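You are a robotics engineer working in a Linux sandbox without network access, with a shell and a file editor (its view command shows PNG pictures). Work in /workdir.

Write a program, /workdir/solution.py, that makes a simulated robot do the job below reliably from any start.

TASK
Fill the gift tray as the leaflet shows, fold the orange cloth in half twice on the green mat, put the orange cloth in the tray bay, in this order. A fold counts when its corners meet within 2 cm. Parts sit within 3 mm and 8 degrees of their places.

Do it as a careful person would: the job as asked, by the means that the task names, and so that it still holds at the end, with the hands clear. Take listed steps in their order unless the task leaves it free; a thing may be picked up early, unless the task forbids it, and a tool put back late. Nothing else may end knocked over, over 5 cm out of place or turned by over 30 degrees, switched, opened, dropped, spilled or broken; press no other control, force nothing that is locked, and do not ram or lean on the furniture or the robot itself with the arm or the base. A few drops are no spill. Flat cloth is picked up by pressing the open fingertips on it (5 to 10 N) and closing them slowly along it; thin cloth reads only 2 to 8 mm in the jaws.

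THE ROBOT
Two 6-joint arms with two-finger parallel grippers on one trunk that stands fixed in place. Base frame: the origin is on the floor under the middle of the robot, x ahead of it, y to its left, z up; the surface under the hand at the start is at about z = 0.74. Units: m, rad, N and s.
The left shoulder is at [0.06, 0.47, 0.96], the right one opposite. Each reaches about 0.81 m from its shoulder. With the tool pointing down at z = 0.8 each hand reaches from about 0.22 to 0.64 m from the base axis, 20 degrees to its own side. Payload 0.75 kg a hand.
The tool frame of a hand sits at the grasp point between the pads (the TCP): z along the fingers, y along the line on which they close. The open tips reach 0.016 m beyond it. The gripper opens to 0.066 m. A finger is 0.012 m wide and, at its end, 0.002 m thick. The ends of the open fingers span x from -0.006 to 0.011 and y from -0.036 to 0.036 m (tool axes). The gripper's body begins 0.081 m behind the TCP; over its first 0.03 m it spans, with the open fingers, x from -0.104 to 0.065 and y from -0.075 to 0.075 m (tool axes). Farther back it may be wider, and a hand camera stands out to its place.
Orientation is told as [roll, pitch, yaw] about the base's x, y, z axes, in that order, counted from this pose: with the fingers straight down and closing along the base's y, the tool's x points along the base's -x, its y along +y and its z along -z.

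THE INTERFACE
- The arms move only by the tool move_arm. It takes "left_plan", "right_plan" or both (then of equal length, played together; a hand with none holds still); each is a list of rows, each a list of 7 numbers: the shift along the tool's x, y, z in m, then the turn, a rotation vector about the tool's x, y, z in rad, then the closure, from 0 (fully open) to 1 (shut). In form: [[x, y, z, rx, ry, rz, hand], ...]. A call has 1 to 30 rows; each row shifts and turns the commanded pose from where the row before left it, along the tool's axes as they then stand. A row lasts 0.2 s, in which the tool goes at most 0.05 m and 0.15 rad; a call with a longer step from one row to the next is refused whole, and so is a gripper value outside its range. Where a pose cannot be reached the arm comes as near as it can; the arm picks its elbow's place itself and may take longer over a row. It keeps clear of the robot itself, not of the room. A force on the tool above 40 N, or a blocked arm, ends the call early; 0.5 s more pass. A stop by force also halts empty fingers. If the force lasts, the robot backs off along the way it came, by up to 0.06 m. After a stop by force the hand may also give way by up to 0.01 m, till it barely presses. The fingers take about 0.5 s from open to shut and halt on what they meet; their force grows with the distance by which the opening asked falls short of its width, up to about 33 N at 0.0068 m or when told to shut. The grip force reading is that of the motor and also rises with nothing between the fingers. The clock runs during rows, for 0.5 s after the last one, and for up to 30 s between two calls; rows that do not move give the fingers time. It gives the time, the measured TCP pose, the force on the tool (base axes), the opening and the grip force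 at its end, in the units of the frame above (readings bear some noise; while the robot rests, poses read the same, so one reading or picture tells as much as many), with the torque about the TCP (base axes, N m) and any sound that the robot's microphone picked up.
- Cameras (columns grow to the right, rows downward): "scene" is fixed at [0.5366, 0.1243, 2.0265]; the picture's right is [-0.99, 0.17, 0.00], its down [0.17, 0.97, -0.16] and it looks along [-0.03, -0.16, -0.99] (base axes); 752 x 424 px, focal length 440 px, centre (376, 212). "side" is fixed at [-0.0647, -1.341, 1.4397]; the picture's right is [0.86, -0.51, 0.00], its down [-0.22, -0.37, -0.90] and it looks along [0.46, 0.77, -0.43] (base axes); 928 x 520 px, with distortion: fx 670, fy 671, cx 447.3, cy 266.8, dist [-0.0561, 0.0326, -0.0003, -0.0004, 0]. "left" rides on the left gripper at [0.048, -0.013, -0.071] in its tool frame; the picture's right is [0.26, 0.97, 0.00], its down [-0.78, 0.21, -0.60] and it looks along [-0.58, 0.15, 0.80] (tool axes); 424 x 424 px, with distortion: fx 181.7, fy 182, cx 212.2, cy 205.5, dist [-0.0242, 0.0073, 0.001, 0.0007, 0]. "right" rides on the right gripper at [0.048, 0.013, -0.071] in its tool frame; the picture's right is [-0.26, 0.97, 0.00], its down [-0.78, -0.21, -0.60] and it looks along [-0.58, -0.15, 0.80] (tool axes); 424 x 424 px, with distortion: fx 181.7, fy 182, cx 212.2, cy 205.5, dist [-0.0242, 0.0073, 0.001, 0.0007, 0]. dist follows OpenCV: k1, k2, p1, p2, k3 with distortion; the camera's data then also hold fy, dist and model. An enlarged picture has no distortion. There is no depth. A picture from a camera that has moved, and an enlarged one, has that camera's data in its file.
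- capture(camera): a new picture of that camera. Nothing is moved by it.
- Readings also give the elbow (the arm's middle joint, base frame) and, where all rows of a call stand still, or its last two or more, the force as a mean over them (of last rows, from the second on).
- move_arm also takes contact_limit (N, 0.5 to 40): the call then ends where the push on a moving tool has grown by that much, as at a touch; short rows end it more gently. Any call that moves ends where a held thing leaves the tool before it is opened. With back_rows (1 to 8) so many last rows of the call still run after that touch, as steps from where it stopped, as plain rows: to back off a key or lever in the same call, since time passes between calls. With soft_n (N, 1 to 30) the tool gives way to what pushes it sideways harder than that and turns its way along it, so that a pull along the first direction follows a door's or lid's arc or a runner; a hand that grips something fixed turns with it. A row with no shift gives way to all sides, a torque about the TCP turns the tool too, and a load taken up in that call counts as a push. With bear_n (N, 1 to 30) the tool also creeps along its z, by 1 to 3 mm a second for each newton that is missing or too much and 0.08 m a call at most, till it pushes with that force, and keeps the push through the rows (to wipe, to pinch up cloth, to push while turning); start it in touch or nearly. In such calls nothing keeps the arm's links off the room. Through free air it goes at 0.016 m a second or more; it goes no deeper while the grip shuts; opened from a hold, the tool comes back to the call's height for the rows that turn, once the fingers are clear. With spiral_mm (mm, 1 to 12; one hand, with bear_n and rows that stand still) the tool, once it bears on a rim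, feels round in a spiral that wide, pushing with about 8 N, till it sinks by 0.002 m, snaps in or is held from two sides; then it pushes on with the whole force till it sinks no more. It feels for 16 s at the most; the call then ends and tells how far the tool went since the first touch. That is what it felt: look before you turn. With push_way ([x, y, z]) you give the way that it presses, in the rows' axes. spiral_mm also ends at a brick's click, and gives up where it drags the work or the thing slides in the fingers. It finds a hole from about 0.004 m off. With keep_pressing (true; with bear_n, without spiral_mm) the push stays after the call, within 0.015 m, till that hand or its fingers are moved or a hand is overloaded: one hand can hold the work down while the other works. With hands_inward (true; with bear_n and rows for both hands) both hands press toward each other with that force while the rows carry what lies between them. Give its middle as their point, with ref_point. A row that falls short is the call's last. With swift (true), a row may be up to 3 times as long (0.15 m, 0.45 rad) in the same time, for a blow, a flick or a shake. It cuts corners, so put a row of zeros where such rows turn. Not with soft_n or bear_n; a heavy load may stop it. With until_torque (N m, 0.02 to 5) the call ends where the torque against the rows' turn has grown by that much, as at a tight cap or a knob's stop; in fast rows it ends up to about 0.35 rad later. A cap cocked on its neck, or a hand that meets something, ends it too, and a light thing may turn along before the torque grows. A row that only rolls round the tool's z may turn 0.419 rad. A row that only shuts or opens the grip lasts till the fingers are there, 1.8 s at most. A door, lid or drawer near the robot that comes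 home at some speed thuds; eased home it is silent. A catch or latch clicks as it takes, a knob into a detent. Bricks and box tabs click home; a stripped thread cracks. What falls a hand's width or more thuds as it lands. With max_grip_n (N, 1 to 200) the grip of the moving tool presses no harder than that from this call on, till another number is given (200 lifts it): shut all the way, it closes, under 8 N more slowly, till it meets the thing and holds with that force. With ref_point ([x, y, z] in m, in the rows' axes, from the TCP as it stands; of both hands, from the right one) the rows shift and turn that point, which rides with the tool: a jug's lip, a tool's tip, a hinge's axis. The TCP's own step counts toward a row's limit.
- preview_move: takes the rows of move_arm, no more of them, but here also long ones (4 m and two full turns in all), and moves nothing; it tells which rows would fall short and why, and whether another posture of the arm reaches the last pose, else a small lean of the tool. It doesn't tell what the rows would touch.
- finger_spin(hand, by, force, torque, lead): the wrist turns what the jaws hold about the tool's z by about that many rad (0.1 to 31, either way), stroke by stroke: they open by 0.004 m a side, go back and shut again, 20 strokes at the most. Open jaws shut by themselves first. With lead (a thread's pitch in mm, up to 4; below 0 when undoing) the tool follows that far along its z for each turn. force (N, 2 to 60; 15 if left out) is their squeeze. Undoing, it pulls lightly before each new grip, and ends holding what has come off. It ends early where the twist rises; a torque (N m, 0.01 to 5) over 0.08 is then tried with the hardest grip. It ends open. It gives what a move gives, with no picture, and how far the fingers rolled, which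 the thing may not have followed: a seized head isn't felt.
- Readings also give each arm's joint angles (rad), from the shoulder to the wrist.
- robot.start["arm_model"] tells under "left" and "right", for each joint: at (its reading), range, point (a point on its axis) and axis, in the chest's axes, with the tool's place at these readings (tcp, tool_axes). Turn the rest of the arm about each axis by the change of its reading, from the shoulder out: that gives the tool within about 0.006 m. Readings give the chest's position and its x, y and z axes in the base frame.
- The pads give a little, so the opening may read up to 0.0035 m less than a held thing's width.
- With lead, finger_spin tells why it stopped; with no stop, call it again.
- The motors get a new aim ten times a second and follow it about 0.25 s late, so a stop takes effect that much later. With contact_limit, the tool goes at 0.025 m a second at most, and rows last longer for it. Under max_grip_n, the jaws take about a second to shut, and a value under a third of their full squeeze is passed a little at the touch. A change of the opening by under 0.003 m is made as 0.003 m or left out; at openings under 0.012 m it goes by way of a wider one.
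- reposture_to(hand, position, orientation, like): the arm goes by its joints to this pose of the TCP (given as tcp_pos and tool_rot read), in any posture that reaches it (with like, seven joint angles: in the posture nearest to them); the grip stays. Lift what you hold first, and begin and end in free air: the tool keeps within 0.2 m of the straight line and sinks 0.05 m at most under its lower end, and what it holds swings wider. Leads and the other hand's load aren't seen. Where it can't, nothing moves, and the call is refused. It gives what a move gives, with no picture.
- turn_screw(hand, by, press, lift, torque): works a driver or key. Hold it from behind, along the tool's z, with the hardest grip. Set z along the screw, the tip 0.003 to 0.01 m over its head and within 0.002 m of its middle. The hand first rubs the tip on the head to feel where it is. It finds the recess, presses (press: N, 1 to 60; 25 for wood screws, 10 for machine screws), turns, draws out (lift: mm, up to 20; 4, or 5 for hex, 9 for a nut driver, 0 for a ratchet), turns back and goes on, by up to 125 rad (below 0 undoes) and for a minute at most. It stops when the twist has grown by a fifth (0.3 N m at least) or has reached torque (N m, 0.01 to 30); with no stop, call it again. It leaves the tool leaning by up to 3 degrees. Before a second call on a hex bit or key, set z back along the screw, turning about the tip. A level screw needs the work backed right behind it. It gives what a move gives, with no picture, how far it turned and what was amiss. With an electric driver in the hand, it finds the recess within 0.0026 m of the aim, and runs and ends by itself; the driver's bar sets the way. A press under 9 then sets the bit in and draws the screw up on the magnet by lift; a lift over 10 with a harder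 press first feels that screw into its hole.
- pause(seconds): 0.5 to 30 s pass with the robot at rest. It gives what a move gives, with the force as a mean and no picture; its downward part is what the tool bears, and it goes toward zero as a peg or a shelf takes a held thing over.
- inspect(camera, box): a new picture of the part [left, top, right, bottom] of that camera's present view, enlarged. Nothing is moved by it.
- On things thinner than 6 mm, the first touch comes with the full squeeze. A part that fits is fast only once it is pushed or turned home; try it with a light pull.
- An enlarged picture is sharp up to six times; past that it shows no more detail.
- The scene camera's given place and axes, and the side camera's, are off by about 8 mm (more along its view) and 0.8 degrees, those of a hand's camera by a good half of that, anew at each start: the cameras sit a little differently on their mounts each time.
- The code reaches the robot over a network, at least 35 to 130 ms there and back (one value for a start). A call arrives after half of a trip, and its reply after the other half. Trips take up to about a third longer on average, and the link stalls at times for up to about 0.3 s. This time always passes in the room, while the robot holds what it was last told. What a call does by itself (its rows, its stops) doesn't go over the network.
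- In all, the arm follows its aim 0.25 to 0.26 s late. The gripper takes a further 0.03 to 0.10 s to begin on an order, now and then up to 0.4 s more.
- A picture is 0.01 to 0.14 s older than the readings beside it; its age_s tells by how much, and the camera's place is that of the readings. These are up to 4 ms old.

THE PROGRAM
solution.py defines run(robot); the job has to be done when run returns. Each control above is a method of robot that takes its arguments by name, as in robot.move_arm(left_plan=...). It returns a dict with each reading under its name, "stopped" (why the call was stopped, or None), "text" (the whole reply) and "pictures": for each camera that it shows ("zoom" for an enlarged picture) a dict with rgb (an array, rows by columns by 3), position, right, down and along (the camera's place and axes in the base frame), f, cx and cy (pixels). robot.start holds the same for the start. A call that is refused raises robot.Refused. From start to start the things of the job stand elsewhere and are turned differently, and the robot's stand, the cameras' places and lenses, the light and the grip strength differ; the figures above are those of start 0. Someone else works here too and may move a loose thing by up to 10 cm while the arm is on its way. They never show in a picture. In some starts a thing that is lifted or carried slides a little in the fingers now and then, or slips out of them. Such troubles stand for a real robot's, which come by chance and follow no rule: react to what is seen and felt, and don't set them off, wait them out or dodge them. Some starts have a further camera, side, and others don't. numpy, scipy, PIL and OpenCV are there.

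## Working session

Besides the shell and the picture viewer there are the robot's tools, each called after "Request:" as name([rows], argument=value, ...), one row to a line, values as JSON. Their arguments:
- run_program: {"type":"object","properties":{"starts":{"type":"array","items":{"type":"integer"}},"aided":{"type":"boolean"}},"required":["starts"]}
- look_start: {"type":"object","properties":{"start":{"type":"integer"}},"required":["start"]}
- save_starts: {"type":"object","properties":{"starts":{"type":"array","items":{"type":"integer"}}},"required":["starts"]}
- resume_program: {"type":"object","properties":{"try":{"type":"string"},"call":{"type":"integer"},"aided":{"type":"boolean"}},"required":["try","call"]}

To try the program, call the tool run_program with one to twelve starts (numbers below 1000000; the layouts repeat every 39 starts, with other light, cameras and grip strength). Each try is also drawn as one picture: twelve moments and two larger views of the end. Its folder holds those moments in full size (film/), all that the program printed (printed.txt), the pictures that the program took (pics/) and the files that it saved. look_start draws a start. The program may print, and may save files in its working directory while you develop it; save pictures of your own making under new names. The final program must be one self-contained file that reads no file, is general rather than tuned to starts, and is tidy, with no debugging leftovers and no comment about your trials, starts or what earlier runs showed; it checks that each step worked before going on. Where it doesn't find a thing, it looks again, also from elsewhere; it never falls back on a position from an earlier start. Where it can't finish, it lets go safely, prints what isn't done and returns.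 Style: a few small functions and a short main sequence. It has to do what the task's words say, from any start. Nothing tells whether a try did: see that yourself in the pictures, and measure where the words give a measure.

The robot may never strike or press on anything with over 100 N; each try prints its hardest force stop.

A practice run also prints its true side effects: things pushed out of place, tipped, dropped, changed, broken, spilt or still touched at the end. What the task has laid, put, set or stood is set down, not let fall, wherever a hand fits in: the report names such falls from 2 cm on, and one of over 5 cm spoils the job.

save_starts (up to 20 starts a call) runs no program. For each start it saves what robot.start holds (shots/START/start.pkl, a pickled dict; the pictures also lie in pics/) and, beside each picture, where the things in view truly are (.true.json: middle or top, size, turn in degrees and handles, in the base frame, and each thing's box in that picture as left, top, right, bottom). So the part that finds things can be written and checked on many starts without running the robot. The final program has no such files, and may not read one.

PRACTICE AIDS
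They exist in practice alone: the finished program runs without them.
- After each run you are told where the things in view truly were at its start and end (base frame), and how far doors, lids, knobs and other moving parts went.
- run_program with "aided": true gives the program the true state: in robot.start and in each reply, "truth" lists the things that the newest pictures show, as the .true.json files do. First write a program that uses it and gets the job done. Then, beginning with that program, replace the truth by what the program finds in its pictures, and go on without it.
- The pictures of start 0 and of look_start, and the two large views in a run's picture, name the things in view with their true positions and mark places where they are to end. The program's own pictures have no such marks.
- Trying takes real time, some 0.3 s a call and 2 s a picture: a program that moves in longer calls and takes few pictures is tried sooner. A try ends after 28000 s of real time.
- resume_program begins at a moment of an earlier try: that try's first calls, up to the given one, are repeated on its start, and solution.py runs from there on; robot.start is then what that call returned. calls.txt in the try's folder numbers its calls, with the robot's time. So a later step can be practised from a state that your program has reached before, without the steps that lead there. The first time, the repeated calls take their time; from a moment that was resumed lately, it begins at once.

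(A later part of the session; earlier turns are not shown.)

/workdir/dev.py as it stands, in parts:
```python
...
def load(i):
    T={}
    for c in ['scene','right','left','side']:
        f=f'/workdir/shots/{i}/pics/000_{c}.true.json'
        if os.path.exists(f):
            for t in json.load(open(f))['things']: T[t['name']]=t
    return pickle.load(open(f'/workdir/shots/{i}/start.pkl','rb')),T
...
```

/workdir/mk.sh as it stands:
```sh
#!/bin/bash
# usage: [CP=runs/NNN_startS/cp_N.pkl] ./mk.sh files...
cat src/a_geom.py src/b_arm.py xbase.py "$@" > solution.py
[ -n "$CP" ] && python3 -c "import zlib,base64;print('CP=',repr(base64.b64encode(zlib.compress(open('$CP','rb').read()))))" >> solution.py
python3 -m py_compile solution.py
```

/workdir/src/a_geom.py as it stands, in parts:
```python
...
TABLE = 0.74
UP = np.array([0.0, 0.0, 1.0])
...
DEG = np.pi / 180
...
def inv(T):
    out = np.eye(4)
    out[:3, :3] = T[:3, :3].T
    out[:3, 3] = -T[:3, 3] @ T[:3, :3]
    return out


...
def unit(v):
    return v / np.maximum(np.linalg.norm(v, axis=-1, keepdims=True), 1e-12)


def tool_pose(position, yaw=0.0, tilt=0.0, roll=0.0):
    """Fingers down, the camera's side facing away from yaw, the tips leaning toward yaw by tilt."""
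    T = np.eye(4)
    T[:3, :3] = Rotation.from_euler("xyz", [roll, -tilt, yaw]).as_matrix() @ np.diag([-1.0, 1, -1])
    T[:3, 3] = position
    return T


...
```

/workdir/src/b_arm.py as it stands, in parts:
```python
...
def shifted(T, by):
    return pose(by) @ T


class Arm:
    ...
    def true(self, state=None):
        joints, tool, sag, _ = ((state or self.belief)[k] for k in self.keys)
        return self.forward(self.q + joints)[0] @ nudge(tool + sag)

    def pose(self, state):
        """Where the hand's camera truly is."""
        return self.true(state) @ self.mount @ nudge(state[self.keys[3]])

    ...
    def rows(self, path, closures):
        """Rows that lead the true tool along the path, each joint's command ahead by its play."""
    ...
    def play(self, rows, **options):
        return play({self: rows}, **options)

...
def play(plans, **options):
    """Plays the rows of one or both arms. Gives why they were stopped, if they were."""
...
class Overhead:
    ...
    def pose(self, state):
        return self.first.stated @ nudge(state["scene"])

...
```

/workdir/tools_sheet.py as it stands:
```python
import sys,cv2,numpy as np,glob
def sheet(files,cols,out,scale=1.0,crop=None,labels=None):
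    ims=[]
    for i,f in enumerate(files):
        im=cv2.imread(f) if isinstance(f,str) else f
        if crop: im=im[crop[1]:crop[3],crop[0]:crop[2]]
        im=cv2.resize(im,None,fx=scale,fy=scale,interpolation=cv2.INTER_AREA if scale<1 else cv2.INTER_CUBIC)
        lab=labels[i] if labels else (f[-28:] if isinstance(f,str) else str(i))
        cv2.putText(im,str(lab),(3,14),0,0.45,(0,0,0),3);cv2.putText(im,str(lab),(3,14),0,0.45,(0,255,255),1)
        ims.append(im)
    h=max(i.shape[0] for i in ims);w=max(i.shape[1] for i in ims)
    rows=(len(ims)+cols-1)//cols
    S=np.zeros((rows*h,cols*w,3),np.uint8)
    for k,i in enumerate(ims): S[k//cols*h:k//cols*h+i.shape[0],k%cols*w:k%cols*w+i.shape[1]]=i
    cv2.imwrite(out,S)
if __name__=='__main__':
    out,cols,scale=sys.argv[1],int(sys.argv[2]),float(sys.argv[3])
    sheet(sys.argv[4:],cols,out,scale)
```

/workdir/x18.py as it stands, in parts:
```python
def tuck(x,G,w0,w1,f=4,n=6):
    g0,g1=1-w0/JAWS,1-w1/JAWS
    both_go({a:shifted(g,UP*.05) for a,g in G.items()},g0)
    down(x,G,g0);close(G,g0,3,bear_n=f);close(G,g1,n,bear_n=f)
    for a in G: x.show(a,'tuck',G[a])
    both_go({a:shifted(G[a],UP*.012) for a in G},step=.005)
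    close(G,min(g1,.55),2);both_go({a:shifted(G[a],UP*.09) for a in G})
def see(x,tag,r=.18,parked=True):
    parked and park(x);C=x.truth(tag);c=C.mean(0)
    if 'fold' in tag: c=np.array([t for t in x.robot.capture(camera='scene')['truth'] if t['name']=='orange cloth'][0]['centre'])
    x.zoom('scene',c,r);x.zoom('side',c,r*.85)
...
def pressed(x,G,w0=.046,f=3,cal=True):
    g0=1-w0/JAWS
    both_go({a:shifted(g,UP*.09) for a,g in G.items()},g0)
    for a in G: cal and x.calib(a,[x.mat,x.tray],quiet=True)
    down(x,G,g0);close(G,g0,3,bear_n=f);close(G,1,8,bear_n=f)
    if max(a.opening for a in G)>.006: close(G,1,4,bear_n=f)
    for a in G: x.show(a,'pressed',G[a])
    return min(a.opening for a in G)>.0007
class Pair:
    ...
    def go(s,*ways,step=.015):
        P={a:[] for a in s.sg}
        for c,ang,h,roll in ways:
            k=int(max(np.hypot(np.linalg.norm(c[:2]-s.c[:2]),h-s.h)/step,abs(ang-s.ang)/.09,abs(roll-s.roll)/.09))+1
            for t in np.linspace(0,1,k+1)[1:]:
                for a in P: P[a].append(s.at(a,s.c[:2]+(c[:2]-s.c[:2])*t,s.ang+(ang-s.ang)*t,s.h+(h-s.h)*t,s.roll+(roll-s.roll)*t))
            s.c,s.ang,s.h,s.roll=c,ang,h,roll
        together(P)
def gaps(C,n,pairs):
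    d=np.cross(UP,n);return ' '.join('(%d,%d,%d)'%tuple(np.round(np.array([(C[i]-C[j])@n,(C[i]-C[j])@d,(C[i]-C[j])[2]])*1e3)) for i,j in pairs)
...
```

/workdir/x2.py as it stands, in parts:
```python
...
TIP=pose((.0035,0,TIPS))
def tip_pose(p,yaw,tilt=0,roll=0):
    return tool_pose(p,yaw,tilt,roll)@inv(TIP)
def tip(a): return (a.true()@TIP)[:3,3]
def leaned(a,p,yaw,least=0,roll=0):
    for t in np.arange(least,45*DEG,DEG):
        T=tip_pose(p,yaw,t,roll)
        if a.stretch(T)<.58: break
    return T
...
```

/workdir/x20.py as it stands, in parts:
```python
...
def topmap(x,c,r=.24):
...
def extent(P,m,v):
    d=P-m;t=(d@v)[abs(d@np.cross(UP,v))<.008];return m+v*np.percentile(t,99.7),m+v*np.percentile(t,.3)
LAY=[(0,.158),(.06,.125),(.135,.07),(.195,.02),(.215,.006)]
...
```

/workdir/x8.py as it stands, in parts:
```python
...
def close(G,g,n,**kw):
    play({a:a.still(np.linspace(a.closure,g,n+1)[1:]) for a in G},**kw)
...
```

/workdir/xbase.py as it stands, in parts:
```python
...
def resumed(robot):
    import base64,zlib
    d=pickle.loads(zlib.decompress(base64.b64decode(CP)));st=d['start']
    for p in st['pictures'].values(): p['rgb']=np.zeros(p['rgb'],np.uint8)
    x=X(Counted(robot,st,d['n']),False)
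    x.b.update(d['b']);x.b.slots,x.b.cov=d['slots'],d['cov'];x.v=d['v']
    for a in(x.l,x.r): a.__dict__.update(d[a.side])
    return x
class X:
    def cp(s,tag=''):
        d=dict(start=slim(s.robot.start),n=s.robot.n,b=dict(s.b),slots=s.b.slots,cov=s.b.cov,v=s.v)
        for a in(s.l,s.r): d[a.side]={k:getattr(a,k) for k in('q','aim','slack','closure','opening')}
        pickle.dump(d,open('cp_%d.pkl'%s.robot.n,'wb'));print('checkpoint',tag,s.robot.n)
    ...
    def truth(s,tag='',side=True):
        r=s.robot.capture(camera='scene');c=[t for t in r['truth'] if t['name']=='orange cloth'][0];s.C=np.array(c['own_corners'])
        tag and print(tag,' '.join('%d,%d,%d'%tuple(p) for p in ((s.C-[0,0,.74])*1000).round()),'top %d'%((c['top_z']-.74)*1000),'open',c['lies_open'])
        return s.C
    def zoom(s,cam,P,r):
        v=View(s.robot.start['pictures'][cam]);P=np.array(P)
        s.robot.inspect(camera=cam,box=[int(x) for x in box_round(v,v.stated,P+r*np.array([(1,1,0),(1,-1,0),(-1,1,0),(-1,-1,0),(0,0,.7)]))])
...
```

```bash
cd /workdir && cat x2.py x8.py x18.py x20.py x20r.py; cat sh.py dev.py
```

```text
def together(paths,closure=None,**kw):
    return play({a:a.rows(p,a.closure if closure is None else closure) for a,p in paths.items()},**kw)
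def both_go(goals,closure=None,step=.03,**kw):
    n=max(len(between(a.true(),g,step)) for a,g in goals.items())
    return together({a:between(a.true(),g,step,count=n) for a,g in goals.items()},closure,**kw)
TIP=pose((.0035,0,TIPS))
def tip_pose(p,yaw,tilt=0,roll=0):
    return tool_pose(p,yaw,tilt,roll)@inv(TIP)
def tip(a): return (a.true()@TIP)[:3,3]
def leaned(a,p,yaw,least=0,roll=0):
    for t in np.arange(least,45*DEG,DEG):
        T=tip_pose(p,yaw,t,roll)
        if a.stretch(T)<.58: break
    return T
def pinch(x,G,opening=.066,f=7,n=12,cal=True,dwell=3):
    g0=1-opening/JAWS
    both_go({a:shifted(g,UP*.06) for a,g in G.items()},g0)
    for a in G: cal and x.calib(a,quiet=True)
    both_go({a:shifted(g,UP*.012) for a,g in G.items()},step=.015)
    both_go({a:shifted(g,UP*.002) for a,g in G.items()},step=.004)
    play({a:a.still([g0]*4+[*np.repeat(g0+np.arange(1,7)*.05,dwell)]) for a in G},bear_n=f)
    play({a:a.still([*np.linspace(g0+.3,1,n)[1:],1]) for a in G},bear_n=f)
    for a in G: x.show(a,'shut',G[a])
def park(x): both_go({x.l:tool_pose([.25,.45,1.0],-30*DEG),x.r:tool_pose([.25,-.45,1.0],30*DEG)},step=.04)
def prep(x):
    c=x.C.mean(0)
    both_go({x.l:tool_pose(c+[-.1,.17,.2],-30*DEG),x.r:tool_pose([.33,-.3,.95],10*DEG)});x.calib(x.l,quiet=True);x.calib(x.r,quiet=True)
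def fold1(x,f=6,opening=.066,inset=.028,ymid=.03,xe=.46,way=-1,roll=15*DEG):
    l,r=x.l,x.r;C=x.truth('start');u=unit(C[2]-C[1]);v=np.cross(UP,u);yaw=np.arctan2(u[1],u[0]);sg={l:1,r:-1}
    G={l:leaned(l,(C[0]+C[3])/2-v*inset,yaw-90*DEG,5*DEG),r:leaned(r,(C[1]+C[2])/2+v*inset,yaw+90*DEG,5*DEG)}
    pinch(x,G,opening,f);x.truth('shut');r.look([106,106,318,318]);l.look([106,106,318,318])
    if min(l.opening,r.opening)<.0005: return False
    both_go({a:shifted(a.true(),UP*.08) for a in G},step=.02)
    half=.17-inset-.002
    def at(a,px,h,ro=0): return leaned(a,[px,ymid+sg[a]*half,TABLE+h],-sg[a]*90*DEG,10*DEG,-ro*sg[a])
    both_go({a:at(a,xe-way*.02,.17) for a in G},step=.02);x.truth('hung');x.zoom('side',[xe,ymid,.78],.17)
    both_go({a:at(a,xe+way*.075,.075,way*roll/2) for a in G},step=.015);x.zoom('side',[xe,ymid,.74],.17)
    both_go({a:at(a,xe+way*.155,.008,way*roll) for a in G},step=.015);x.zoom('side',[xe-.08,ymid,.74],.17)
    for a in G: x.show(a,'laid',at(a,xe+way*.155,.008,way*roll))
    play({a:a.still([.85,.7]) for a in G})
    both_go({a:at(a,xe+way*.19,.012,way*roll) for a in G},step=.01)
    both_go({a:at(a,xe+way*.18,.1,0) for a in G});park(x)
    C=x.truth('folded');c=[xe+way*.07,ymid,.74];x.zoom('scene',c,.19);x.zoom('side',c,.17)
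    print('gaps',((C[0]-C[3])*1e3).round(),((C[1]-C[2])*1e3).round())
    return True
def ws(G): return ' '.join('%.1f'%(a.opening*1e3) for a in G)
def down(x,G,g0):
    both_go({a:shifted(g,UP*.012) for a,g in G.items()},g0,step=.015)
    both_go({a:shifted(g,UP*.002) for a,g in G.items()},step=.004)
def close(G,g,n,**kw):
    play({a:a.still(np.linspace(a.closure,g,n+1)[1:]) for a in G},**kw)
def axes(C):
    u=unit(C[2]-C[1]+C[3]-C[0]);return u,np.cross(UP,u),np.arctan2(u[1],u[0])
def toward(a,p,yaw,lean=None,least=0,lim=.58):
    """tip at p, closing axis by yaw, leaning toward `lean` (heading) just enough to reach"""
    p=np.array(p,float)
    if lean is None: lean=np.arctan2(*(p-a.shoulder)[1::-1])
    for t in np.arange(least,55*DEG,DEG):
        R=pose(rotvec=-t*np.array([-np.sin(lean),np.cos(lean),0]))
        T=pose(p)@R@tool_pose((0,0,0),yaw)@inv(TIP)
        if a.stretch(T)<lim: break
    return T
def ridge_pinch(x,off=0.,inset=.028,f=5):
    l,r=x.l,x.r;C=x.truth('start');u,v,yaw=axes(C)
    G={l:leaned(l,(C[2]+C[3])/2-u*inset+v*off,yaw),r:leaned(r,(C[0]+C[1])/2+u*inset+v*off,yaw)}
    both_go({a:shifted(g,UP*.09) for a,g in G.items()},0)
    for a in G: x.calib(a,quiet=True)
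    down(x,G,0)
    close(G,0,4,bear_n=f);x.truth('pressed');x.zoom('side',C.mean(0),.17)
    close(G,.3,6,bear_n=f);r.look([106,106,318,318])
    close(G,1,12,bear_n=f)
    for a in G: x.show(a,'shut',G[a])
    C=x.truth('shut');r.look([106,106,318,318]);x.zoom('side',C.mean(0),.17)
    print('lengths near',[round(1e3*abs((C[i]-tip(r))@v)) for i in (0,1)],'far',[round(1e3*abs((C[i]-tip(l))@v)) for i in (3,2)])
    return G,yaw
def hang_lay(x,yaw,turn,centre,half,way=-1,H=.17,L=.155):
    """spine direction goes from yaw to turn; left hand at +spine end"""
    l,r=x.l,x.r;sg={l:1,r:-1};G=[l,r]
    both_go({a:shifted(a.true(),UP*.08) for a in G},step=.02)
    c0=(tip(l)+tip(r))/2
    def at(a,c,ang,h,half=half):
        d=np.array([np.cos(ang),np.sin(ang),0]);return toward(a,np.r_[c[:2],TABLE+h]+sg[a]*half*d,ang)
    n=way*np.array([np.sin(turn),-np.cos(turn),0]);centre=np.r_[centre,0]
    start=centre-n*.02
    both_go({a:at(a,c0,yaw,H+.01) for a in G},step=.02)
    k=max(3,int(abs(turn-yaw)/.1))
    together({a:[at(a,c0+(start-c0)*t,yaw+(turn-yaw)*t,H+.01) for t in np.linspace(0,1,k+1)[1:]] for a in G})
    both_go({a:at(a,start,turn,H) for a in G})
    x.truth('hung');x.zoom('side',np.r_[centre[:2],.78],.17);print('held',ws(G))
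    both_go({a:at(a,centre+n*.075,turn,.075) for a in G},step=.015);x.zoom('side',np.r_[centre[:2],.74],.17)
    both_go({a:at(a,centre+n*L,turn,.008) for a in G},step=.015)
    for a in G: x.show(a,'laid',at(a,centre+n*L,turn,.008))
    play({a:a.still([.85,.7]) for a in G})
    both_go({a:at(a,centre+n*(L+.035),turn,.012) for a in G},step=.01)
    both_go({a:at(a,centre+n*(L+.025),turn,.1) for a in G});park(x)
    C=x.truth('folded');c=np.r_[(centre+n*.07)[:2],.74];x.zoom('scene',c,.19);x.zoom('side',c,.17)
    return C
def tuck(x,G,w0,w1,f=4,n=6):
    g0,g1=1-w0/JAWS,1-w1/JAWS
    both_go({a:shifted(g,UP*.05) for a,g in G.items()},g0)
    down(x,G,g0);close(G,g0,3,bear_n=f);close(G,g1,n,bear_n=f)
    for a in G: x.show(a,'tuck',G[a])
    both_go({a:shifted(G[a],UP*.012) for a in G},step=.005)
    close(G,min(g1,.55),2);both_go({a:shifted(G[a],UP*.09) for a in G})
def see(x,tag,r=.18,parked=True):
    parked and park(x);C=x.truth(tag);c=C.mean(0)
    if 'fold' in tag: c=np.array([t for t in x.robot.capture(camera='scene')['truth'] if t['name']=='orange cloth'][0]['centre'])
    x.zoom('scene',c,r);x.zoom('side',c,r*.85)
def light(x,G,w0=.04,h=.003):
    g0=1-w0/JAWS
    both_go({a:shifted(g,UP*.09) for a,g in G.items()},g0)
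    for a in G: x.calib(a,[x.mat,x.tray],quiet=True)
    both_go({a:shifted(g,UP*(h+.012)) for a,g in G.items()},step=.015)
    both_go({a:shifted(g,UP*h) for a,g in G.items()},step=.004)
    close(G,1,8)
    for a in G: x.show(a,'light',G[a])
def hang(x,turn,centre,half,way,H=.18,L=.165,least=0,tag=''):
    l,r=x.l,x.r;sg={l:1,r:-1};G=[l,r]
    both_go({a:shifted(a.true(),UP*.08) for a in G},step=.02)
    c0=(tip(l)+tip(r))/2;d=tip(l)-tip(r);yaw=np.arctan2(d[1],d[0]);half=half or np.linalg.norm(d)/2
    def at(a,c,ang,h):
        d=np.array([np.cos(ang),np.sin(ang),0]);p=np.r_[c[:2],TABLE+h]+sg[a]*half*d
        if least: return leaned(a,p,ang+(np.pi if a is l else 0),least)
        return toward(a,p,ang-(np.pi if a is l else 0))
    n=way*np.array([np.sin(turn),-np.cos(turn),0]);centre=np.r_[centre,0]
    start=centre-n*.105
    both_go({a:at(a,c0,yaw,H+.01) for a in G},step=.02)
    k=max(3,int(abs(turn-yaw)/.09))
    together({a:[at(a,c0+(start-c0)*t,yaw+(turn-yaw)*t,H+.01) for t in np.linspace(0,1,k+1)[1:]] for a in G})
    both_go({a:at(a,start,turn,H) for a in G})
    x.truth('hung');x.zoom('side',np.r_[start[:2],.78],.17);print('held',ws(G));x.cp('hung')
    both_go({a:at(a,start+n*.095,turn,.08) for a in G},step=.015)
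    both_go({a:at(a,start+n*(L+.02),turn,.008) for a in G},step=.015)
    for a in G: x.show(a,'laid',at(a,start+n*(L+.02),turn,.008))
    x.zoom('side',np.r_[centre[:2],.74],.17)
    play({a:a.still([.85,.7]) for a in G})
    both_go({a:at(a,start+n*(L+.02),turn,.1) for a in G})
def pressed(x,G,w0=.046,f=3,cal=True):
    g0=1-w0/JAWS
    both_go({a:shifted(g,UP*.09) for a,g in G.items()},g0)
    for a in G: cal and x.calib(a,[x.mat,x.tray],quiet=True)
    down(x,G,g0);close(G,g0,3,bear_n=f);close(G,1,8,bear_n=f)
    if max(a.opening for a in G)>.006: close(G,1,4,bear_n=f)
    for a in G: x.show(a,'pressed',G[a])
    return min(a.opening for a in G)>.0007
class Pair:
    def __init__(s,x,half=None,least=0):
        s.x=x;l,r=x.l,x.r;s.sg={l:1,r:-1};d=tip(l)-tip(r);s.c=(tip(l)+tip(r))/2;s.ang=np.arctan2(d[1],d[0]);s.half=half or np.linalg.norm(d[:2])/2;s.least=least;s.h=s.c[2]-TABLE;s.roll=0
    def at(s,a,c,ang,h,roll):
        d=np.array([np.cos(ang),np.sin(ang),0]);p=np.r_[c[:2],TABLE+h]+s.sg[a]*s.half*d;yaw=ang-np.pi*(s.sg[a]>0)
        R=pose(rotvec=d*roll)@tool_pose((0,0,0),yaw,s.least);lean=np.arctan2(*(p-a.shoulder)[1::-1])
        for t in np.arange(0,55*DEG,DEG):
            T=pose(p)@pose(rotvec=-t*np.array([-np.sin(lean),np.cos(lean),0]))@R@inv(TIP)
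            if a.stretch(T)<.58: break
        return T
    def go(s,*ways,step=.015):
        P={a:[] for a in s.sg}
        for c,ang,h,roll in ways:
            k=int(max(np.hypot(np.linalg.norm(c[:2]-s.c[:2]),h-s.h)/step,abs(ang-s.ang)/.09,abs(roll-s.roll)/.09))+1
            for t in np.linspace(0,1,k+1)[1:]:
                for a in P: P[a].append(s.at(a,s.c[:2]+(c[:2]-s.c[:2])*t,s.ang+(ang-s.ang)*t,s.h+(h-s.h)*t,s.roll+(roll-s.roll)*t))
            s.c,s.ang,s.h,s.roll=c,ang,h,roll
        together(P)
def gaps(C,n,pairs):
    d=np.cross(UP,n);return ' '.join('(%d,%d,%d)'%tuple(np.round(np.array([(C[i]-C[j])@n,(C[i]-C[j])@d,(C[i]-C[j])[2]])*1e3)) for i,j in pairs)
def crease1(x,w1=.015):
    l,r=x.l,x.r;C=x.truth('start');u,v,yaw=axes(C);c=C.mean(0);c[2]=TABLE
    g=leaned(l,c+v*.025,yaw-90*DEG);l.go(shifted(g,UP*.09));x.calib(l,quiet=True)
    tuck(x,{l:g},.05,w1);C=x.truth('tucked');C[:,2]=TABLE
    G={l:leaned(l,(C[0]+C[3])/2-v*.018,yaw-90*DEG),r:leaned(r,(C[1]+C[2])/2+v*.018,yaw+90*DEG)}
    return pressed(x,G)
def topcal(x):
    F=Fit(x.b,x.top.first,x.top,[x.cloth,x.mat,x.tray],[x.tray]);F.keep()
def topmap(x,c,r=.24):
    cam=x.top.pose(x.b);c=np.r_[c[:2],TABLE]
    v=x.top.look(box_round(x.top.first,cam,c+r*Oblong.CORNERS));n=int(r*1000)
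    gx,gy=np.meshgrid(np.arange(-n,n),np.arange(-n,n),indexing='ij');P=c+np.stack([gx,gy,0*gx+4],-1)*MM
    rgb=v.colours(v.project(carry(inv(cam@inv(x.top.first.stated)@v.stated),P)))
    m=(rgb[...,0]>1.15*rgb[...,1]+5).astype(np.uint8);m=cv2.morphologyEx(cv2.morphologyEx(m,cv2.MORPH_CLOSE,np.ones((5,5))),cv2.MORPH_OPEN,np.ones((5,5)))
    k,lab,st,_=cv2.connectedComponentsWithStats(m);m=lab==1+st[1:,4].argmax()
    P=P[m];P[:,2]=TABLE
    return P
def extent(P,m,v):
    d=P-m;t=(d@v)[abs(d@np.cross(UP,v))<.008];return m+v*np.percentile(t,99.7),m+v*np.percentile(t,.3)
LAY=[(0,.158),(.06,.125),(.135,.07),(.195,.02),(.215,.006)]
def lay(P,s0,n,turn,way=LAY,roll=0,step=.012):
    P.go(*[(s0+n*s,turn,h,roll*min(1,s/.15)) for s,h in way],step=step)
def fold_1(x,mode,roll=0):
    l,r=x.l,x.r;topcal(x);C=x.truth('start');u,v,yaw=axes(C);c=C.mean(0);c[2]=TABLE
    g=leaned(l,c+v*.02,yaw-90*DEG);l.go(shifted(g,UP*.09));x.calib(l,quiet=True)
    tuck(x,{l:g},.05,.008);park(x);C=x.truth('tucked');C[:,2]=TABLE
    A,B=extent(topmap(x,c),C.mean(0),v);print('crease',np.linalg.norm(A-B).round(3))
    G={l:leaned(l,A-v*.022,yaw-90*DEG),r:leaned(r,B+v*.022,yaw+90*DEG)}
    if mode=='light': light(x,G,.042,.001)
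    else: pressed(x,G,.042,2)
    if min(a.opening for a in G)<.0007: return False
    P=Pair(x);ins=(A-tip(l))@v+(tip(r)-B)@v;print('half',P.half,(.34-ins)/2);P.half=(.34-ins)/2+.001
    turn=15*DEG;n=-np.array([np.sin(turn),-np.cos(turn),0]);s0=np.array([.445,.05,0])-n*.125
    P.go((P.c,P.ang,.19,0),(s0,turn,.19,0),step=.025);C=x.truth('hung');print(ws(P.sg));x.zoom('side',s0+UP*.8,.17)
    lay(P,s0,n,turn,roll=roll);close(P.sg,.7,2);both_go({a:shifted(a.true(),UP*.08+n*.02) for a in P.sg});see(x,'fold1');print('FOLD1',gaps(x.C,n,((0,3),(1,2))),ws(P.sg));x.cp('fold1')
    return True
def strip(x):
    C=x.C;A,B=(C[0]+C[3])/2,(C[1]+C[2])/2;u=A-B;u[2]=0;u=unit(u);v=np.cross(UP,u);m=(A+B)/2;m[2]=TABLE
    S,E=extent(topmap(x,m+v*.07),m,v);print('strip',np.linalg.norm(S-E).round(3))
    return S,E,u,v,np.arctan2(u[1],u[0])
def fold_2(x,mode,roll=0):
    l,r=x.l,x.r;S,E,u,v,yaw=strip(x)
    if 'tuck' in mode:
        tuck(x,{l:leaned(l,S*.4+E*.6,yaw-90*DEG,10*DEG)},.05,.01);see(x,'tuck2 fold');S,E,u,v,yaw=strip(x)
    G={l:leaned(l,S-v*.022,yaw-90*DEG,28*DEG),r:leaned(r,E+v*.022,yaw+90*DEG,28*DEG)}
    if 'light' in mode: light(x,G,.044,.001)
    else: pressed(x,G,.044 if 'tuck' in mode else .05,3)
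    x.zoom('side',(S+E)/2,.14)
    if min(a.opening for a in G)<.0007: return False
    P=Pair(x,least=28*DEG);P.half+=.003;turn=90*DEG;n=np.array([1.,0,0]);s0=np.array([.31,.04,0])
    P.go((P.c,P.ang,.19,0),(s0,turn,.19,0),step=.025);C=x.truth('hung');print(ws(P.sg));x.zoom('side',s0+UP*.8,.14);x.cp('hung2')
    lay(P,s0,n,turn,roll=roll);close(P.sg,.7,2);both_go({a:shifted(a.true(),UP*.08+n*.02) for a in P.sg});see(x,'fold2',.13)
    print('FOLD2',gaps(x.C,n,((0,3),(1,2),(0,1),(3,2))),'max',round(1e3*max(np.linalg.norm(a-b) for a in x.C for b in x.C)));x.cp('fold2')
def run(robot):
    x=X(robot);prep(x)
    m1,m2={30:('pressed','tuck light'),20:('light','direct'),15:('pressed','direct'),2:('light','tuck pressed')}[x.id]
    if fold_1(x,m1): fold_2(x,m2)
import sys
from tools_sheet import *
run=sys.argv[1];h=int(sys.argv[2]);cols=int(sys.argv[3]);sel=sys.argv[4] if len(sys.argv)>4 else ':'
if run=='-': run=sorted(glob.glob('runs/*'))[-1][5:8]
fs=[]
for d in sorted(glob.glob(f'runs/{run}*')):
    z=sorted(glob.glob(d+'/pics/*zoom.png'))
    if ',' in sel: fs+=[z[i] for i in eval(sel) if -len(z)<=i<len(z)]
    else: fs+=eval('z[%s]'%sel)
ims=[]
for f in fs:
    i=cv2.imread(f);k=min(h/i.shape[0],1.45*h/i.shape[1]);ims.append(cv2.resize(i,None,fx=k,fy=k,interpolation=cv2.INTER_AREA))
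sheet(ims,cols,'tmp/a.png',1,labels=[f[9:].replace('/pics','').replace('_zoom.png','') for f in fs]);print(len(fs))
import json,pickle,numpy as np,cv2,glob,os
from tools_sheet import sheet
def load(i):
    T={}
    for c in ['scene','right','left','side']:
        f=f'/workdir/shots/{i}/pics/000_{c}.true.json'
        if os.path.exists(f):
            for t in json.load(open(f))['things']: T[t['name']]=t
    return pickle.load(open(f'/workdir/shots/{i}/start.pkl','rb')),T
def pic(f):
    p=json.load(open(f.replace('.png','.json')))
    for k in ['position','right','down','along','dist']:
        if k in p: p[k]=np.array(p[k],float)
    p['rgb']=cv2.imread(f)[:,:,::-1].copy()
    return p
def proj(p,P):
    d=np.asarray(P,float)-p['position']
    z=d@p['along'];x=(d@p['right'])/z;y=(d@p['down'])/z
    if 'dist' in p:
        k1,k2,p1,p2,k3=p['dist'];r=x*x+y*y;g=1+r*(k1+r*(k2+r*k3))
        x,y=x*g+2*p1*x*y+p2*(r+2*x*x),y*g+p1*(r+2*y*y)+2*p2*x*y
    return np.stack([p['cx']+p['f']*x,p['cy']+p.get('fy',p['f'])*y],-1)
def rect(p,o,u,v,w,h):
    U,V=np.meshgrid(np.arange(w),np.arange(h))
    uv=proj(p,np.asarray(o)+U[...,None]*np.asarray(u)+V[...,None]*np.asarray(v)).astype(np.float32)
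    return cv2.remap(p['rgb'][:,:,::-1].copy(),uv[...,0]-.5,uv[...,1]-.5,cv2.INTER_CUBIC)
```

View /workdir/tmp/a.png

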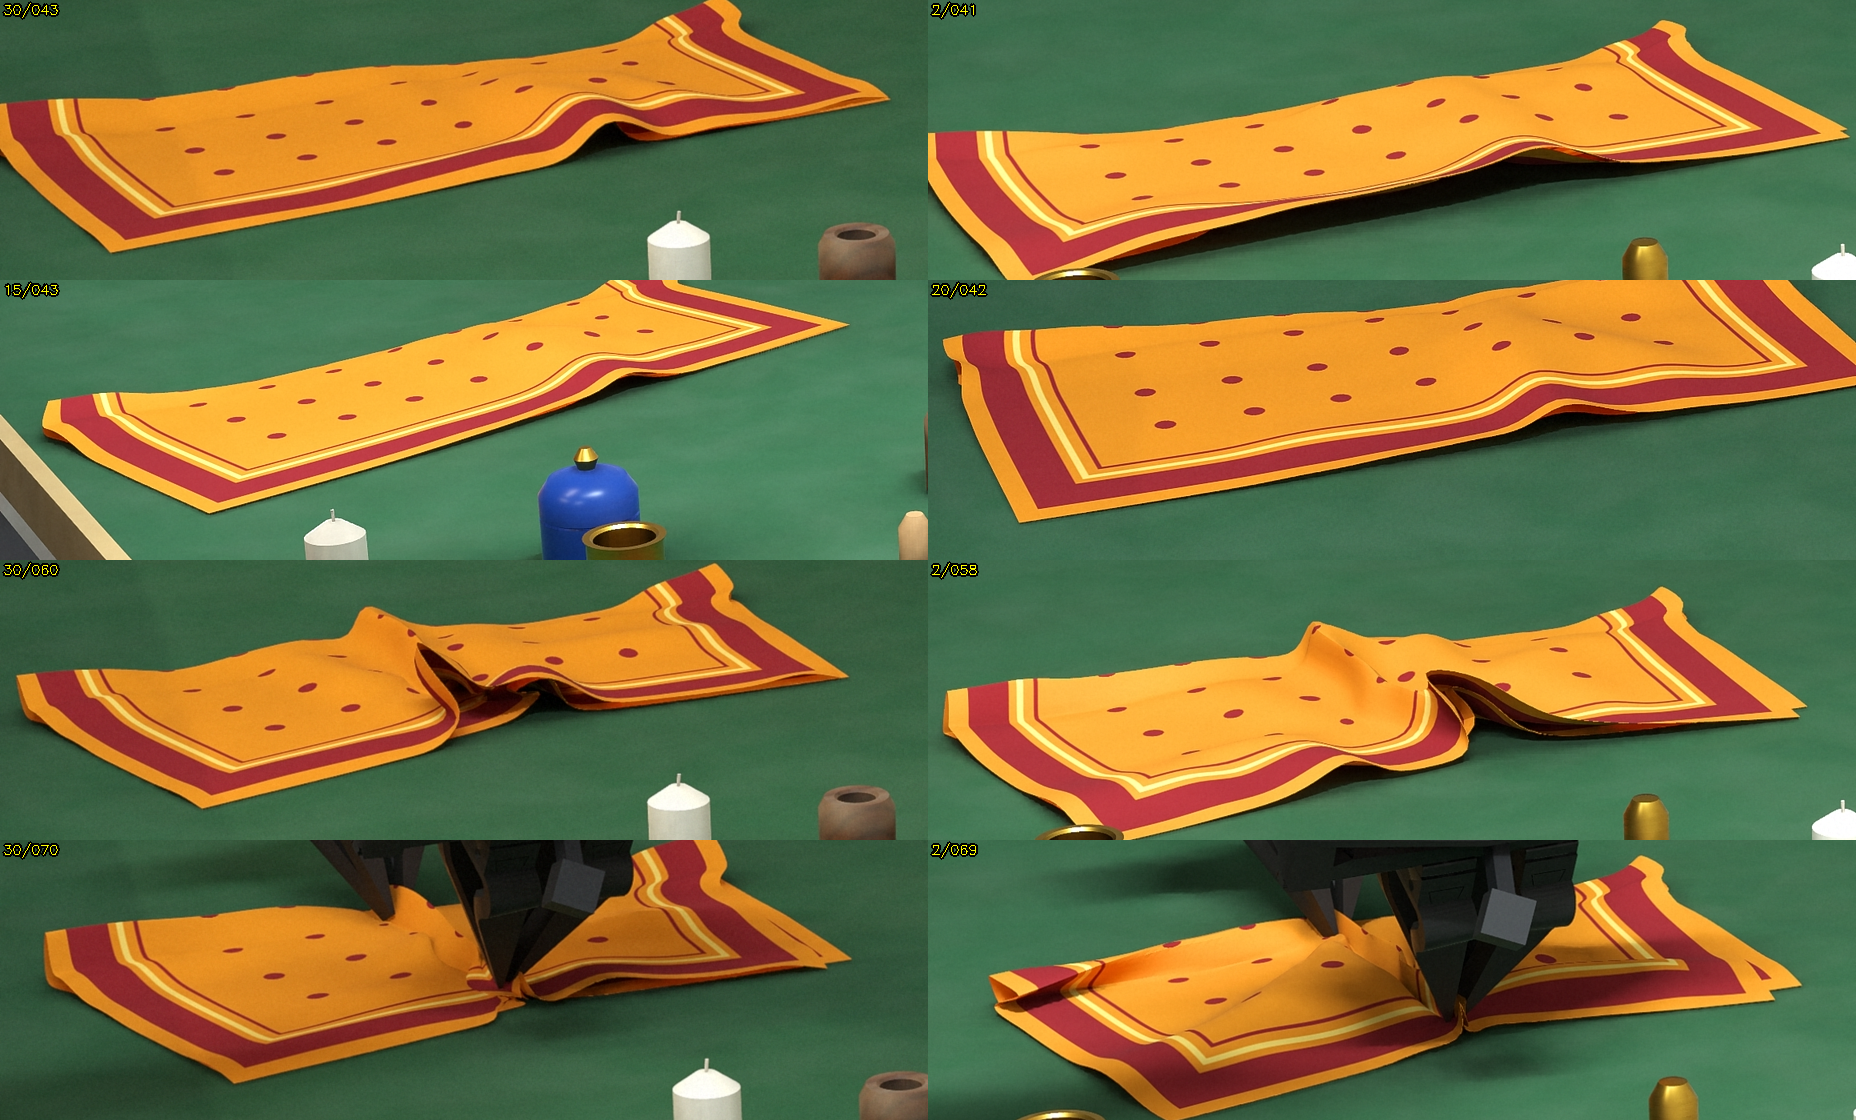

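```bash
cd /workdir && for d in runs/031*; do echo $d; cat $d/printed.txt; done; cat shots/0/pics/000_scene.true.json | python3 -c "
import json,sys
d=json.load(sys.stdin)
for t in d['things']:
    if 'cloth' in t['name'] or 'tray' in t['name']: print(t)
print({k:v for k,v in d.items() if k!='things'})"
```

```text
runs/031_start15
start 265,227,0 292,-102,0 631,-74,0 603,255,0 top 17 open 1.0
tuck l t=15 miss [ 5.7 -4.   0. ] [-0.6 -1.4  0.3] Fz 10.1 w 0.0082 0.0 
tucked 268,223,0 298,-88,0 623,-59,0 602,242,0 top 28 open 0.92
crease 0.336
pressed l t=34 miss [ 1.1 -0.1 -0.5] [-0.1 -0.4  0. ] Fz 7.5 w 0.0017 24.3 
pressed r t=34 miss [ 0.1 -0.9 -0.1] [ 0.6  0.1 -0.6] Fz 6.6 w 0.0017 24.2 
half 0.14651223105941302 0.1483240999725011
hung 635,-21,45 317,-119,52 313,-136,49 635,-28,45 top 195 open 0.09
1.7 1.7
fold1 620,52,0 294,-27,0 293,-37,1 619,52,1 top 14 open 0.45
FOLD1 (0,-1,-1) (9,-4,-1) 19.2 19.4
checkpoint fold1 35
strip 0.142
pressed l t=68 miss [ 0.9 -2.3  3.2] [-0.5 -0.5 -0.2] Fz 7.4 w 0.0019 23.9 
pressed r t=68 miss [-0.1  3.5  2.2] [ 0.1 -0.7  0.2] Fz 6.4 w 0.0017 23.7 
hung 312,-5,25 276,-1,30 270,-27,47 311,-8,42 top 192 open 0.09
1.9 1.7
checkpoint hung2 47
fold2 373,0,5 378,-12,8 395,-45,12 396,-14,0 top 30 open 0.21
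FOLD2 (-23,14,5) (-17,33,-4) (-5,12,-3) (1,31,-12) max 51
checkpoint fold2 55
runs/031_start2
start 226,225,0 249,-104,0 588,-81,0 565,249,0 top 17 open 1.0
tuck l t=15 miss [ 5.6 -6.9  0.2] [-0.5 -1.8 -0.3] Fz 7.2 w 0.0077 0.0 
tucked 226,222,0 255,-84,0 569,-78,0 563,255,0 top 31 open 0.94
crease 0.335
light l t=33 miss [ 2.2 -0.2  0.2] [-0.2 -0.6  0.3] Fz 7.5 w 0.0018 33.3 
light r t=33 miss [1.8 1.2 2.1] [ 0.4 -0.6  0.1] Fz 4.8 w 0.0018 33.1 
half 0.14439990961640664 0.1471190083610196
hung 620,20,70 320,-123,59 309,-126,51 629,-16,48 top 203 open 0.12
1.8 1.8
fold1 618,59,0 299,-29,0 293,-42,0 617,49,0 top 19 open 0.46
FOLD1 (9,-4,0) (11,-9,0) 19.6 19.6
checkpoint fold1 34
strip 0.146
tuck l t=64 miss [ 2.1 -2.1  0.7] [-0.  -0.5  0.3] Fz 7.5 w 0.0091 1.3 
tuck2 fold 597,38,0 316,-33,0 321,-50,0 591,26,1 top 32 open 0.41
strip 0.147
pressed l t=83 miss [ 0.8 -0.4  2.3] [-0.5 -0.2 -0.4] Fz 6.1 w 0.0018 33.1 
pressed r t=83 miss [4.9 6.1 5.6] [ 1.  -0.9 -0.3] Fz 7.4 w 0.0018 33.5 
hung 299,-23,48 304,-2,48 276,-40,59 335,-36,67 top 197 open 0.07
1.8 1.8
checkpoint hung2 60
fold2 398,-30,0 396,-20,0 396,-47,0 420,-45,0 top 20 open 0.19
FOLD2 (-22,15,0) (0,27,0) (2,-10,0) (24,2,0) max 35
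checkpoint fold2 68
runs/031_start20
start 227,156,0 318,-161,0 645,-68,0 554,250,0 top 17 open 1.0
tuck l t=13 miss [2.5 0.7 0.1] [-0.6 -0.3  0.4] Fz 8.1 w 0.0084 0.0 
tucked 233,148,0 317,-144,0 636,-53,0 554,236,0 top 32 open 0.91
crease 0.339
light l t=31 miss [2.1 1.3 0.7] [-0.6 -0.  -0.1] Fz 2.5 w 0.0016 23.9 
light r t=31 miss [ 1.5 -0.8  0.9] [0.4 0.1 0.2] Fz 5.5 w 0.0016 24.5 
half 0.14838298523128815 0.14893820330984547
hung 631,-36,48 307,-115,60 305,-125,52 633,-42,47 top 204 open 0.09
1.6 1.6
fold1 615,56,0 289,-25,0 290,-39,0 615,48,0 top 15 open 0.46
FOLD1 (8,-2,0) (14,-3,0) 19.8 19.6
checkpoint fold1 34
strip 0.148
pressed l t=64 miss [ 2.3 -1.3  3.4] [-0.5 -0.6 -0.3] Fz 7.1 w 0.0016 23.1 
pressed r t=64 miss [0.9 3.5 3.2] [ 0.5 -0.6 -0.1] Fz 6.3 w 0.0016 24.0 
hung 313,43,1 268,-5,29 268,-34,50 308,-25,38 top 193 open 0.11
1.6 1.6
checkpoint hung2 46
fold2 364,71,0 358,24,0 387,-29,0 392,-14,0 top 37 open 0.24
FOLD2 (-28,85,0) (-29,53,0) (6,47,0) (5,15,0) max 103
checkpoint fold2 54
runs/031_start30
start 257,160,0 282,-168,0 621,-144,0 596,185,0 top 17 open 1.0
tuck l t=14 miss [-0.6 -4.3  0.7] [-0.4 -0.6  0.2] Fz 7.5 w 0.0078 0.0 
tucked 260,150,0 286,-152,0 609,-125,0 592,168,0 top 31 open 0.89
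crease 0.337
pressed l t=43 miss [-1.1  1.4 -0. ] [ 0.1 -0.1 -0.2] Fz 5.9 w 0.0015 33.6 
pressed r t=43 miss [-0.1 -1.  -0.7] [ 0.2  0.3 -0.6] Fz 4.9 w 0.0015 33.5 
half 0.14783608180752975 0.14925160750653377
hung 630,-19,43 311,-105,55 307,-109,51 634,-39,43 top 199 open 0.08
1.8 1.5
fold1 613,51,0 295,-27,0 293,-37,0 613,54,0 top 19 open 0.45
FOLD1 (-3,1,0) (9,-5,0) 20.1 20.1
checkpoint fold1 35
strip 0.149
tuck l t=76 miss [ 4.1 -4.7  1.9] [-0.5 -1.  -0.3] Fz 7.0 w 0.0096 0.8 
tuck2 fold 591,37,0 324,-29,0 325,-41,0 588,36,0 top 35 open 0.4
strip 0.144
light l t=109 miss [ 1.3 -0.1  3.7] [-0.7 -0.5 -0.3] Fz 6.4 w 0.0039 4.6 
light r t=109 miss [-0.8  0.4  2.3] [-0.1 -0.7  0.6] Fz 6.3 w 0.0018 32.7 
hung 304,-47,64 303,-34,57 299,-41,56 319,-52,80 top 198 open 0.06
3.9 1.8
checkpoint hung2 60
fold2 409,-54,0 396,-42,0 392,-50,0 434,-59,1 top 15 open 0.2
FOLD2 (-25,5,-1) (4,8,0) (13,-12,0) (42,-9,1) max 43
checkpoint fold2 68
{'name': 'orange cloth', 'centre': [0.4, 0.147, 0.742], 'corners': [[0.578, 0.303, 0.74], [0.238, 0.32, 0.74], [0.222, -0.01, 0.74], [0.561, -0.027, 0.74]], 'top_z': 0.757, 'own_corners': [[0.238, 0.32, 0.74], [0.222, -0.01, 0.74], [0.561, -0.027, 0.74], [0.578, 0.303, 0.74]], 'lies_open': 1.0, 'box': [361, 223, 492, 347]}
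{'name': 'tray bay', 'top': [0.365, -0.385, 0.745], 'size': [0.232, 0.232], 'yaw': -90.0}
{'name': 'red-lined gift tray', 'centre': [0.396, -0.385, 0.752], 'size': [0.244, 0.306, 0.024], 'yaw': -90.0, 'tilt': 0, 'foot_top_z': [0.74, 0.764], 'box': [339, 73, 452, 155]}
{'time_s': 0.0}
```

```bash
cd /workdir && cat > x21.py <<'EOF'
def mid(x,back=.168):
    C=x.C;A,B=(C[0]+C[3])/2,(C[1]+C[2])/2;u=A-B;u[2]=0;u=unit(u);v=np.cross(UP,u);m=B+u*back;m[2]=TABLE
    S,E=extent(topmap(x,m+v*.07),m,v);print('strip',np.linalg.norm(S-E).round(3),'len',np.linalg.norm(A-B).round(3))
    return S,E,u,v,np.arctan2(u[1],u[0])
def spread(x,n,tag):
    print(tag,gaps(x.C,n,((0,1),(3,1),(2,1))),'max',round(1e3*max(np.linalg.norm(a-b) for a in x.C for b in x.C)))
def one_lay(x,a,s0,n,yaw,way=LAY,roll=0,z0=0):
    path=[];p=tip(a);pts=[(0,p[2]-TABLE-z0)]+list(way)
    for (s1,h1),(s2,h2) in zip(pts,pts[1:]):
        k=int(np.hypot(s2-s1,h2-h1)/.012)+1
        for t in np.linspace(0,1,k+1)[1:]:
            s,h=s1+(s2-s1)*t,h1+(h2-h1)*t
            path.append(pose(np.r_[(s0+n*s)[:2],TABLE+h+z0])@pose(rotvec=np.cross(UP,n)*roll*min(1,s/.15))@tool_pose((0,0,0),yaw)@inv(TIP))
    a.play(a.rows(path,a.closure))
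def fold_2one(x,tucks,at,w0,way=-1):
    l,r=x.l,x.r;x.truth('start');S,E,u,v,yaw=mid(x)
    for t,a0,a1 in tucks:
        tuck(x,{r:leaned(r,S+(E-S)*t,yaw+90*DEG)},a0,a1);x.truth('tucked');x.zoom('side',(S+E)/2,.14)
    pressed(x,{r:leaned(r,S+(E-S)*at,yaw+90*DEG)},w0,3);x.truth('pinched');x.zoom('side',(S+E)/2,.14)
    p=tip(r);r.go(shifted(r.true(),UP*.1),step=.015);x.zoom('side',p+UP*.04,.14)
    r.go(shifted(r.true(),UP*.09),step=.015)
    n=np.array([0,way,0.]);s0=np.array([.42,.06,0])-n*.13
    r.go(tip_pose(s0+UP*(TABLE+.19),0));x.truth('hung');x.zoom('side',s0+UP*.8,.14);x.cp('hung2')
    one_lay(x,r,s0,n,0);x.zoom('side',s0+n*.14+UP*TABLE,.13);close([r],.7,2);r.go(shifted(r.true(),UP*.08+n*.02));see(x,'fold2',.13);spread(x,n,'FOLD2');x.cp('fold2')
EOF
cat > x21r.py <<'EOF'
def run(robot):
    x=resumed(robot)
    fold_2one(x,[],.5,.048)
EOF
CP=runs/031_start30/cp_35.pkl ./mk.sh x2.py x8.py x18.py x20.py x21.py x21r.py
```

```text
(no output)
```

Request:
resume_program(try="031_start30", call=35, aided=true)

```text
start 30: the program ran to its end; ended at 101 s after 25 calls; force stops 0; side effects: none; picture: runs/032_start30/film.png
truly, at the start (base frame, m): incense stand middle [0.526, -0.207, 0.757], turned -169.0 degrees; blue powder jar middle [0.605, -0.418, 0.765], turned 145.0 degrees; brass bell middle [0.572, -0.301, 0.779], turned 139.0 degrees; green powder jar middle [0.358, -0.265, 0.765], turned -14.0 degrees; brass candlestick middle [0.279, -0.298, 0.763], turned -128.0 degrees; white candle middle [0.461, -0.225, 0.765], turned -2.0 degrees; stubby incense stick middle [0.427, -0.302, 0.758], turned 3.0 degrees; orange cloth middle [0.439, 0.009, 0.742], its own corners [[0.257, 0.16, 0.74], [0.282, -0.168, 0.74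], [0.621, -0.144, 0.74], [0.596, 0.185, 0.74]], 100% lying open; green mat top [0.547, -0.18, 0.74], turned -90.0 degrees; tray bay top [0.365, -0.485, 0.745], turned -90.0 degrees; red-lined gift tray middle [0.396, -0.485, 0.752], turned -90.0 degrees; leaflet middle [0.768, -0.468, 0.873], turned -82.0 degrees
truly, at the end (base frame, m): incense stand middle [0.526, -0.207, 0.757], turned -169.0 degrees; blue powder jar middle [0.605, -0.418, 0.765], turned 145.0 degrees; brass bell middle [0.572, -0.301, 0.779], turned 139.0 degrees; green powder jar middle [0.358, -0.265, 0.765], turned -14.0 degrees; brass candlestick middle [0.279, -0.298, 0.763], turned -128.0 degrees; white candle middle [0.461, -0.225, 0.765], turned -2.0 degrees; stubby incense stick middle [0.427, -0.302, 0.758], turned 3.0 degrees; orange cloth middle [0.369, 0.02, 0.752], its own corners [[0.269, 0.009, 0.74], [0.303, 0.07, 0.74], [0.265, 0.01, 0.75], [0.283, -0.044, 0.751]], 21% lying open; green mat top [0.547, -0.18, 0.74], turned -90.0 degrees; tray bay top [0.365, -0.485, 0.745], turned -90.0 degrees; floor fan vanes middle [0.447, 0.684, 0.99], turned to 0.0 degrees (shut 0.0, open 180.0); red-lined gift tray middle [0.396, -0.485, 0.752], turned -90.0 degrees
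truly, parts that move: floor fan vanes turns from 0 (shut) to 180 (open) degrees: 0 at the start, 0 to 0 on the way, 0 at the end
start 613,51,0 295,-27,0 293,-37,0 613,54,0 top 19 open 0.45
strip 0.149 len 0.33
pressed r t=78 miss [0.  4.5 3.5] [ 0.9 -0.8  0.4] Fz 9.1 w 0.0018 33.5 
pinched 591,40,0 325,-23,0 334,-37,0 583,38,0 top 32 open 0.38
hung 268,3,0 284,108,0 256,27,32 231,8,47 top 196 open 0.11
checkpoint hung2 51
fold2 269,9,0 303,70,0 265,10,10 283,-44,11 top 51 open 0.21
FOLD2 (61,-34,0) (114,-20,11) (60,-38,10) max 116
checkpoint fold2 60
```

```bash
cd /workdir && python3 sh.py - 300 4
```

```text
8
```

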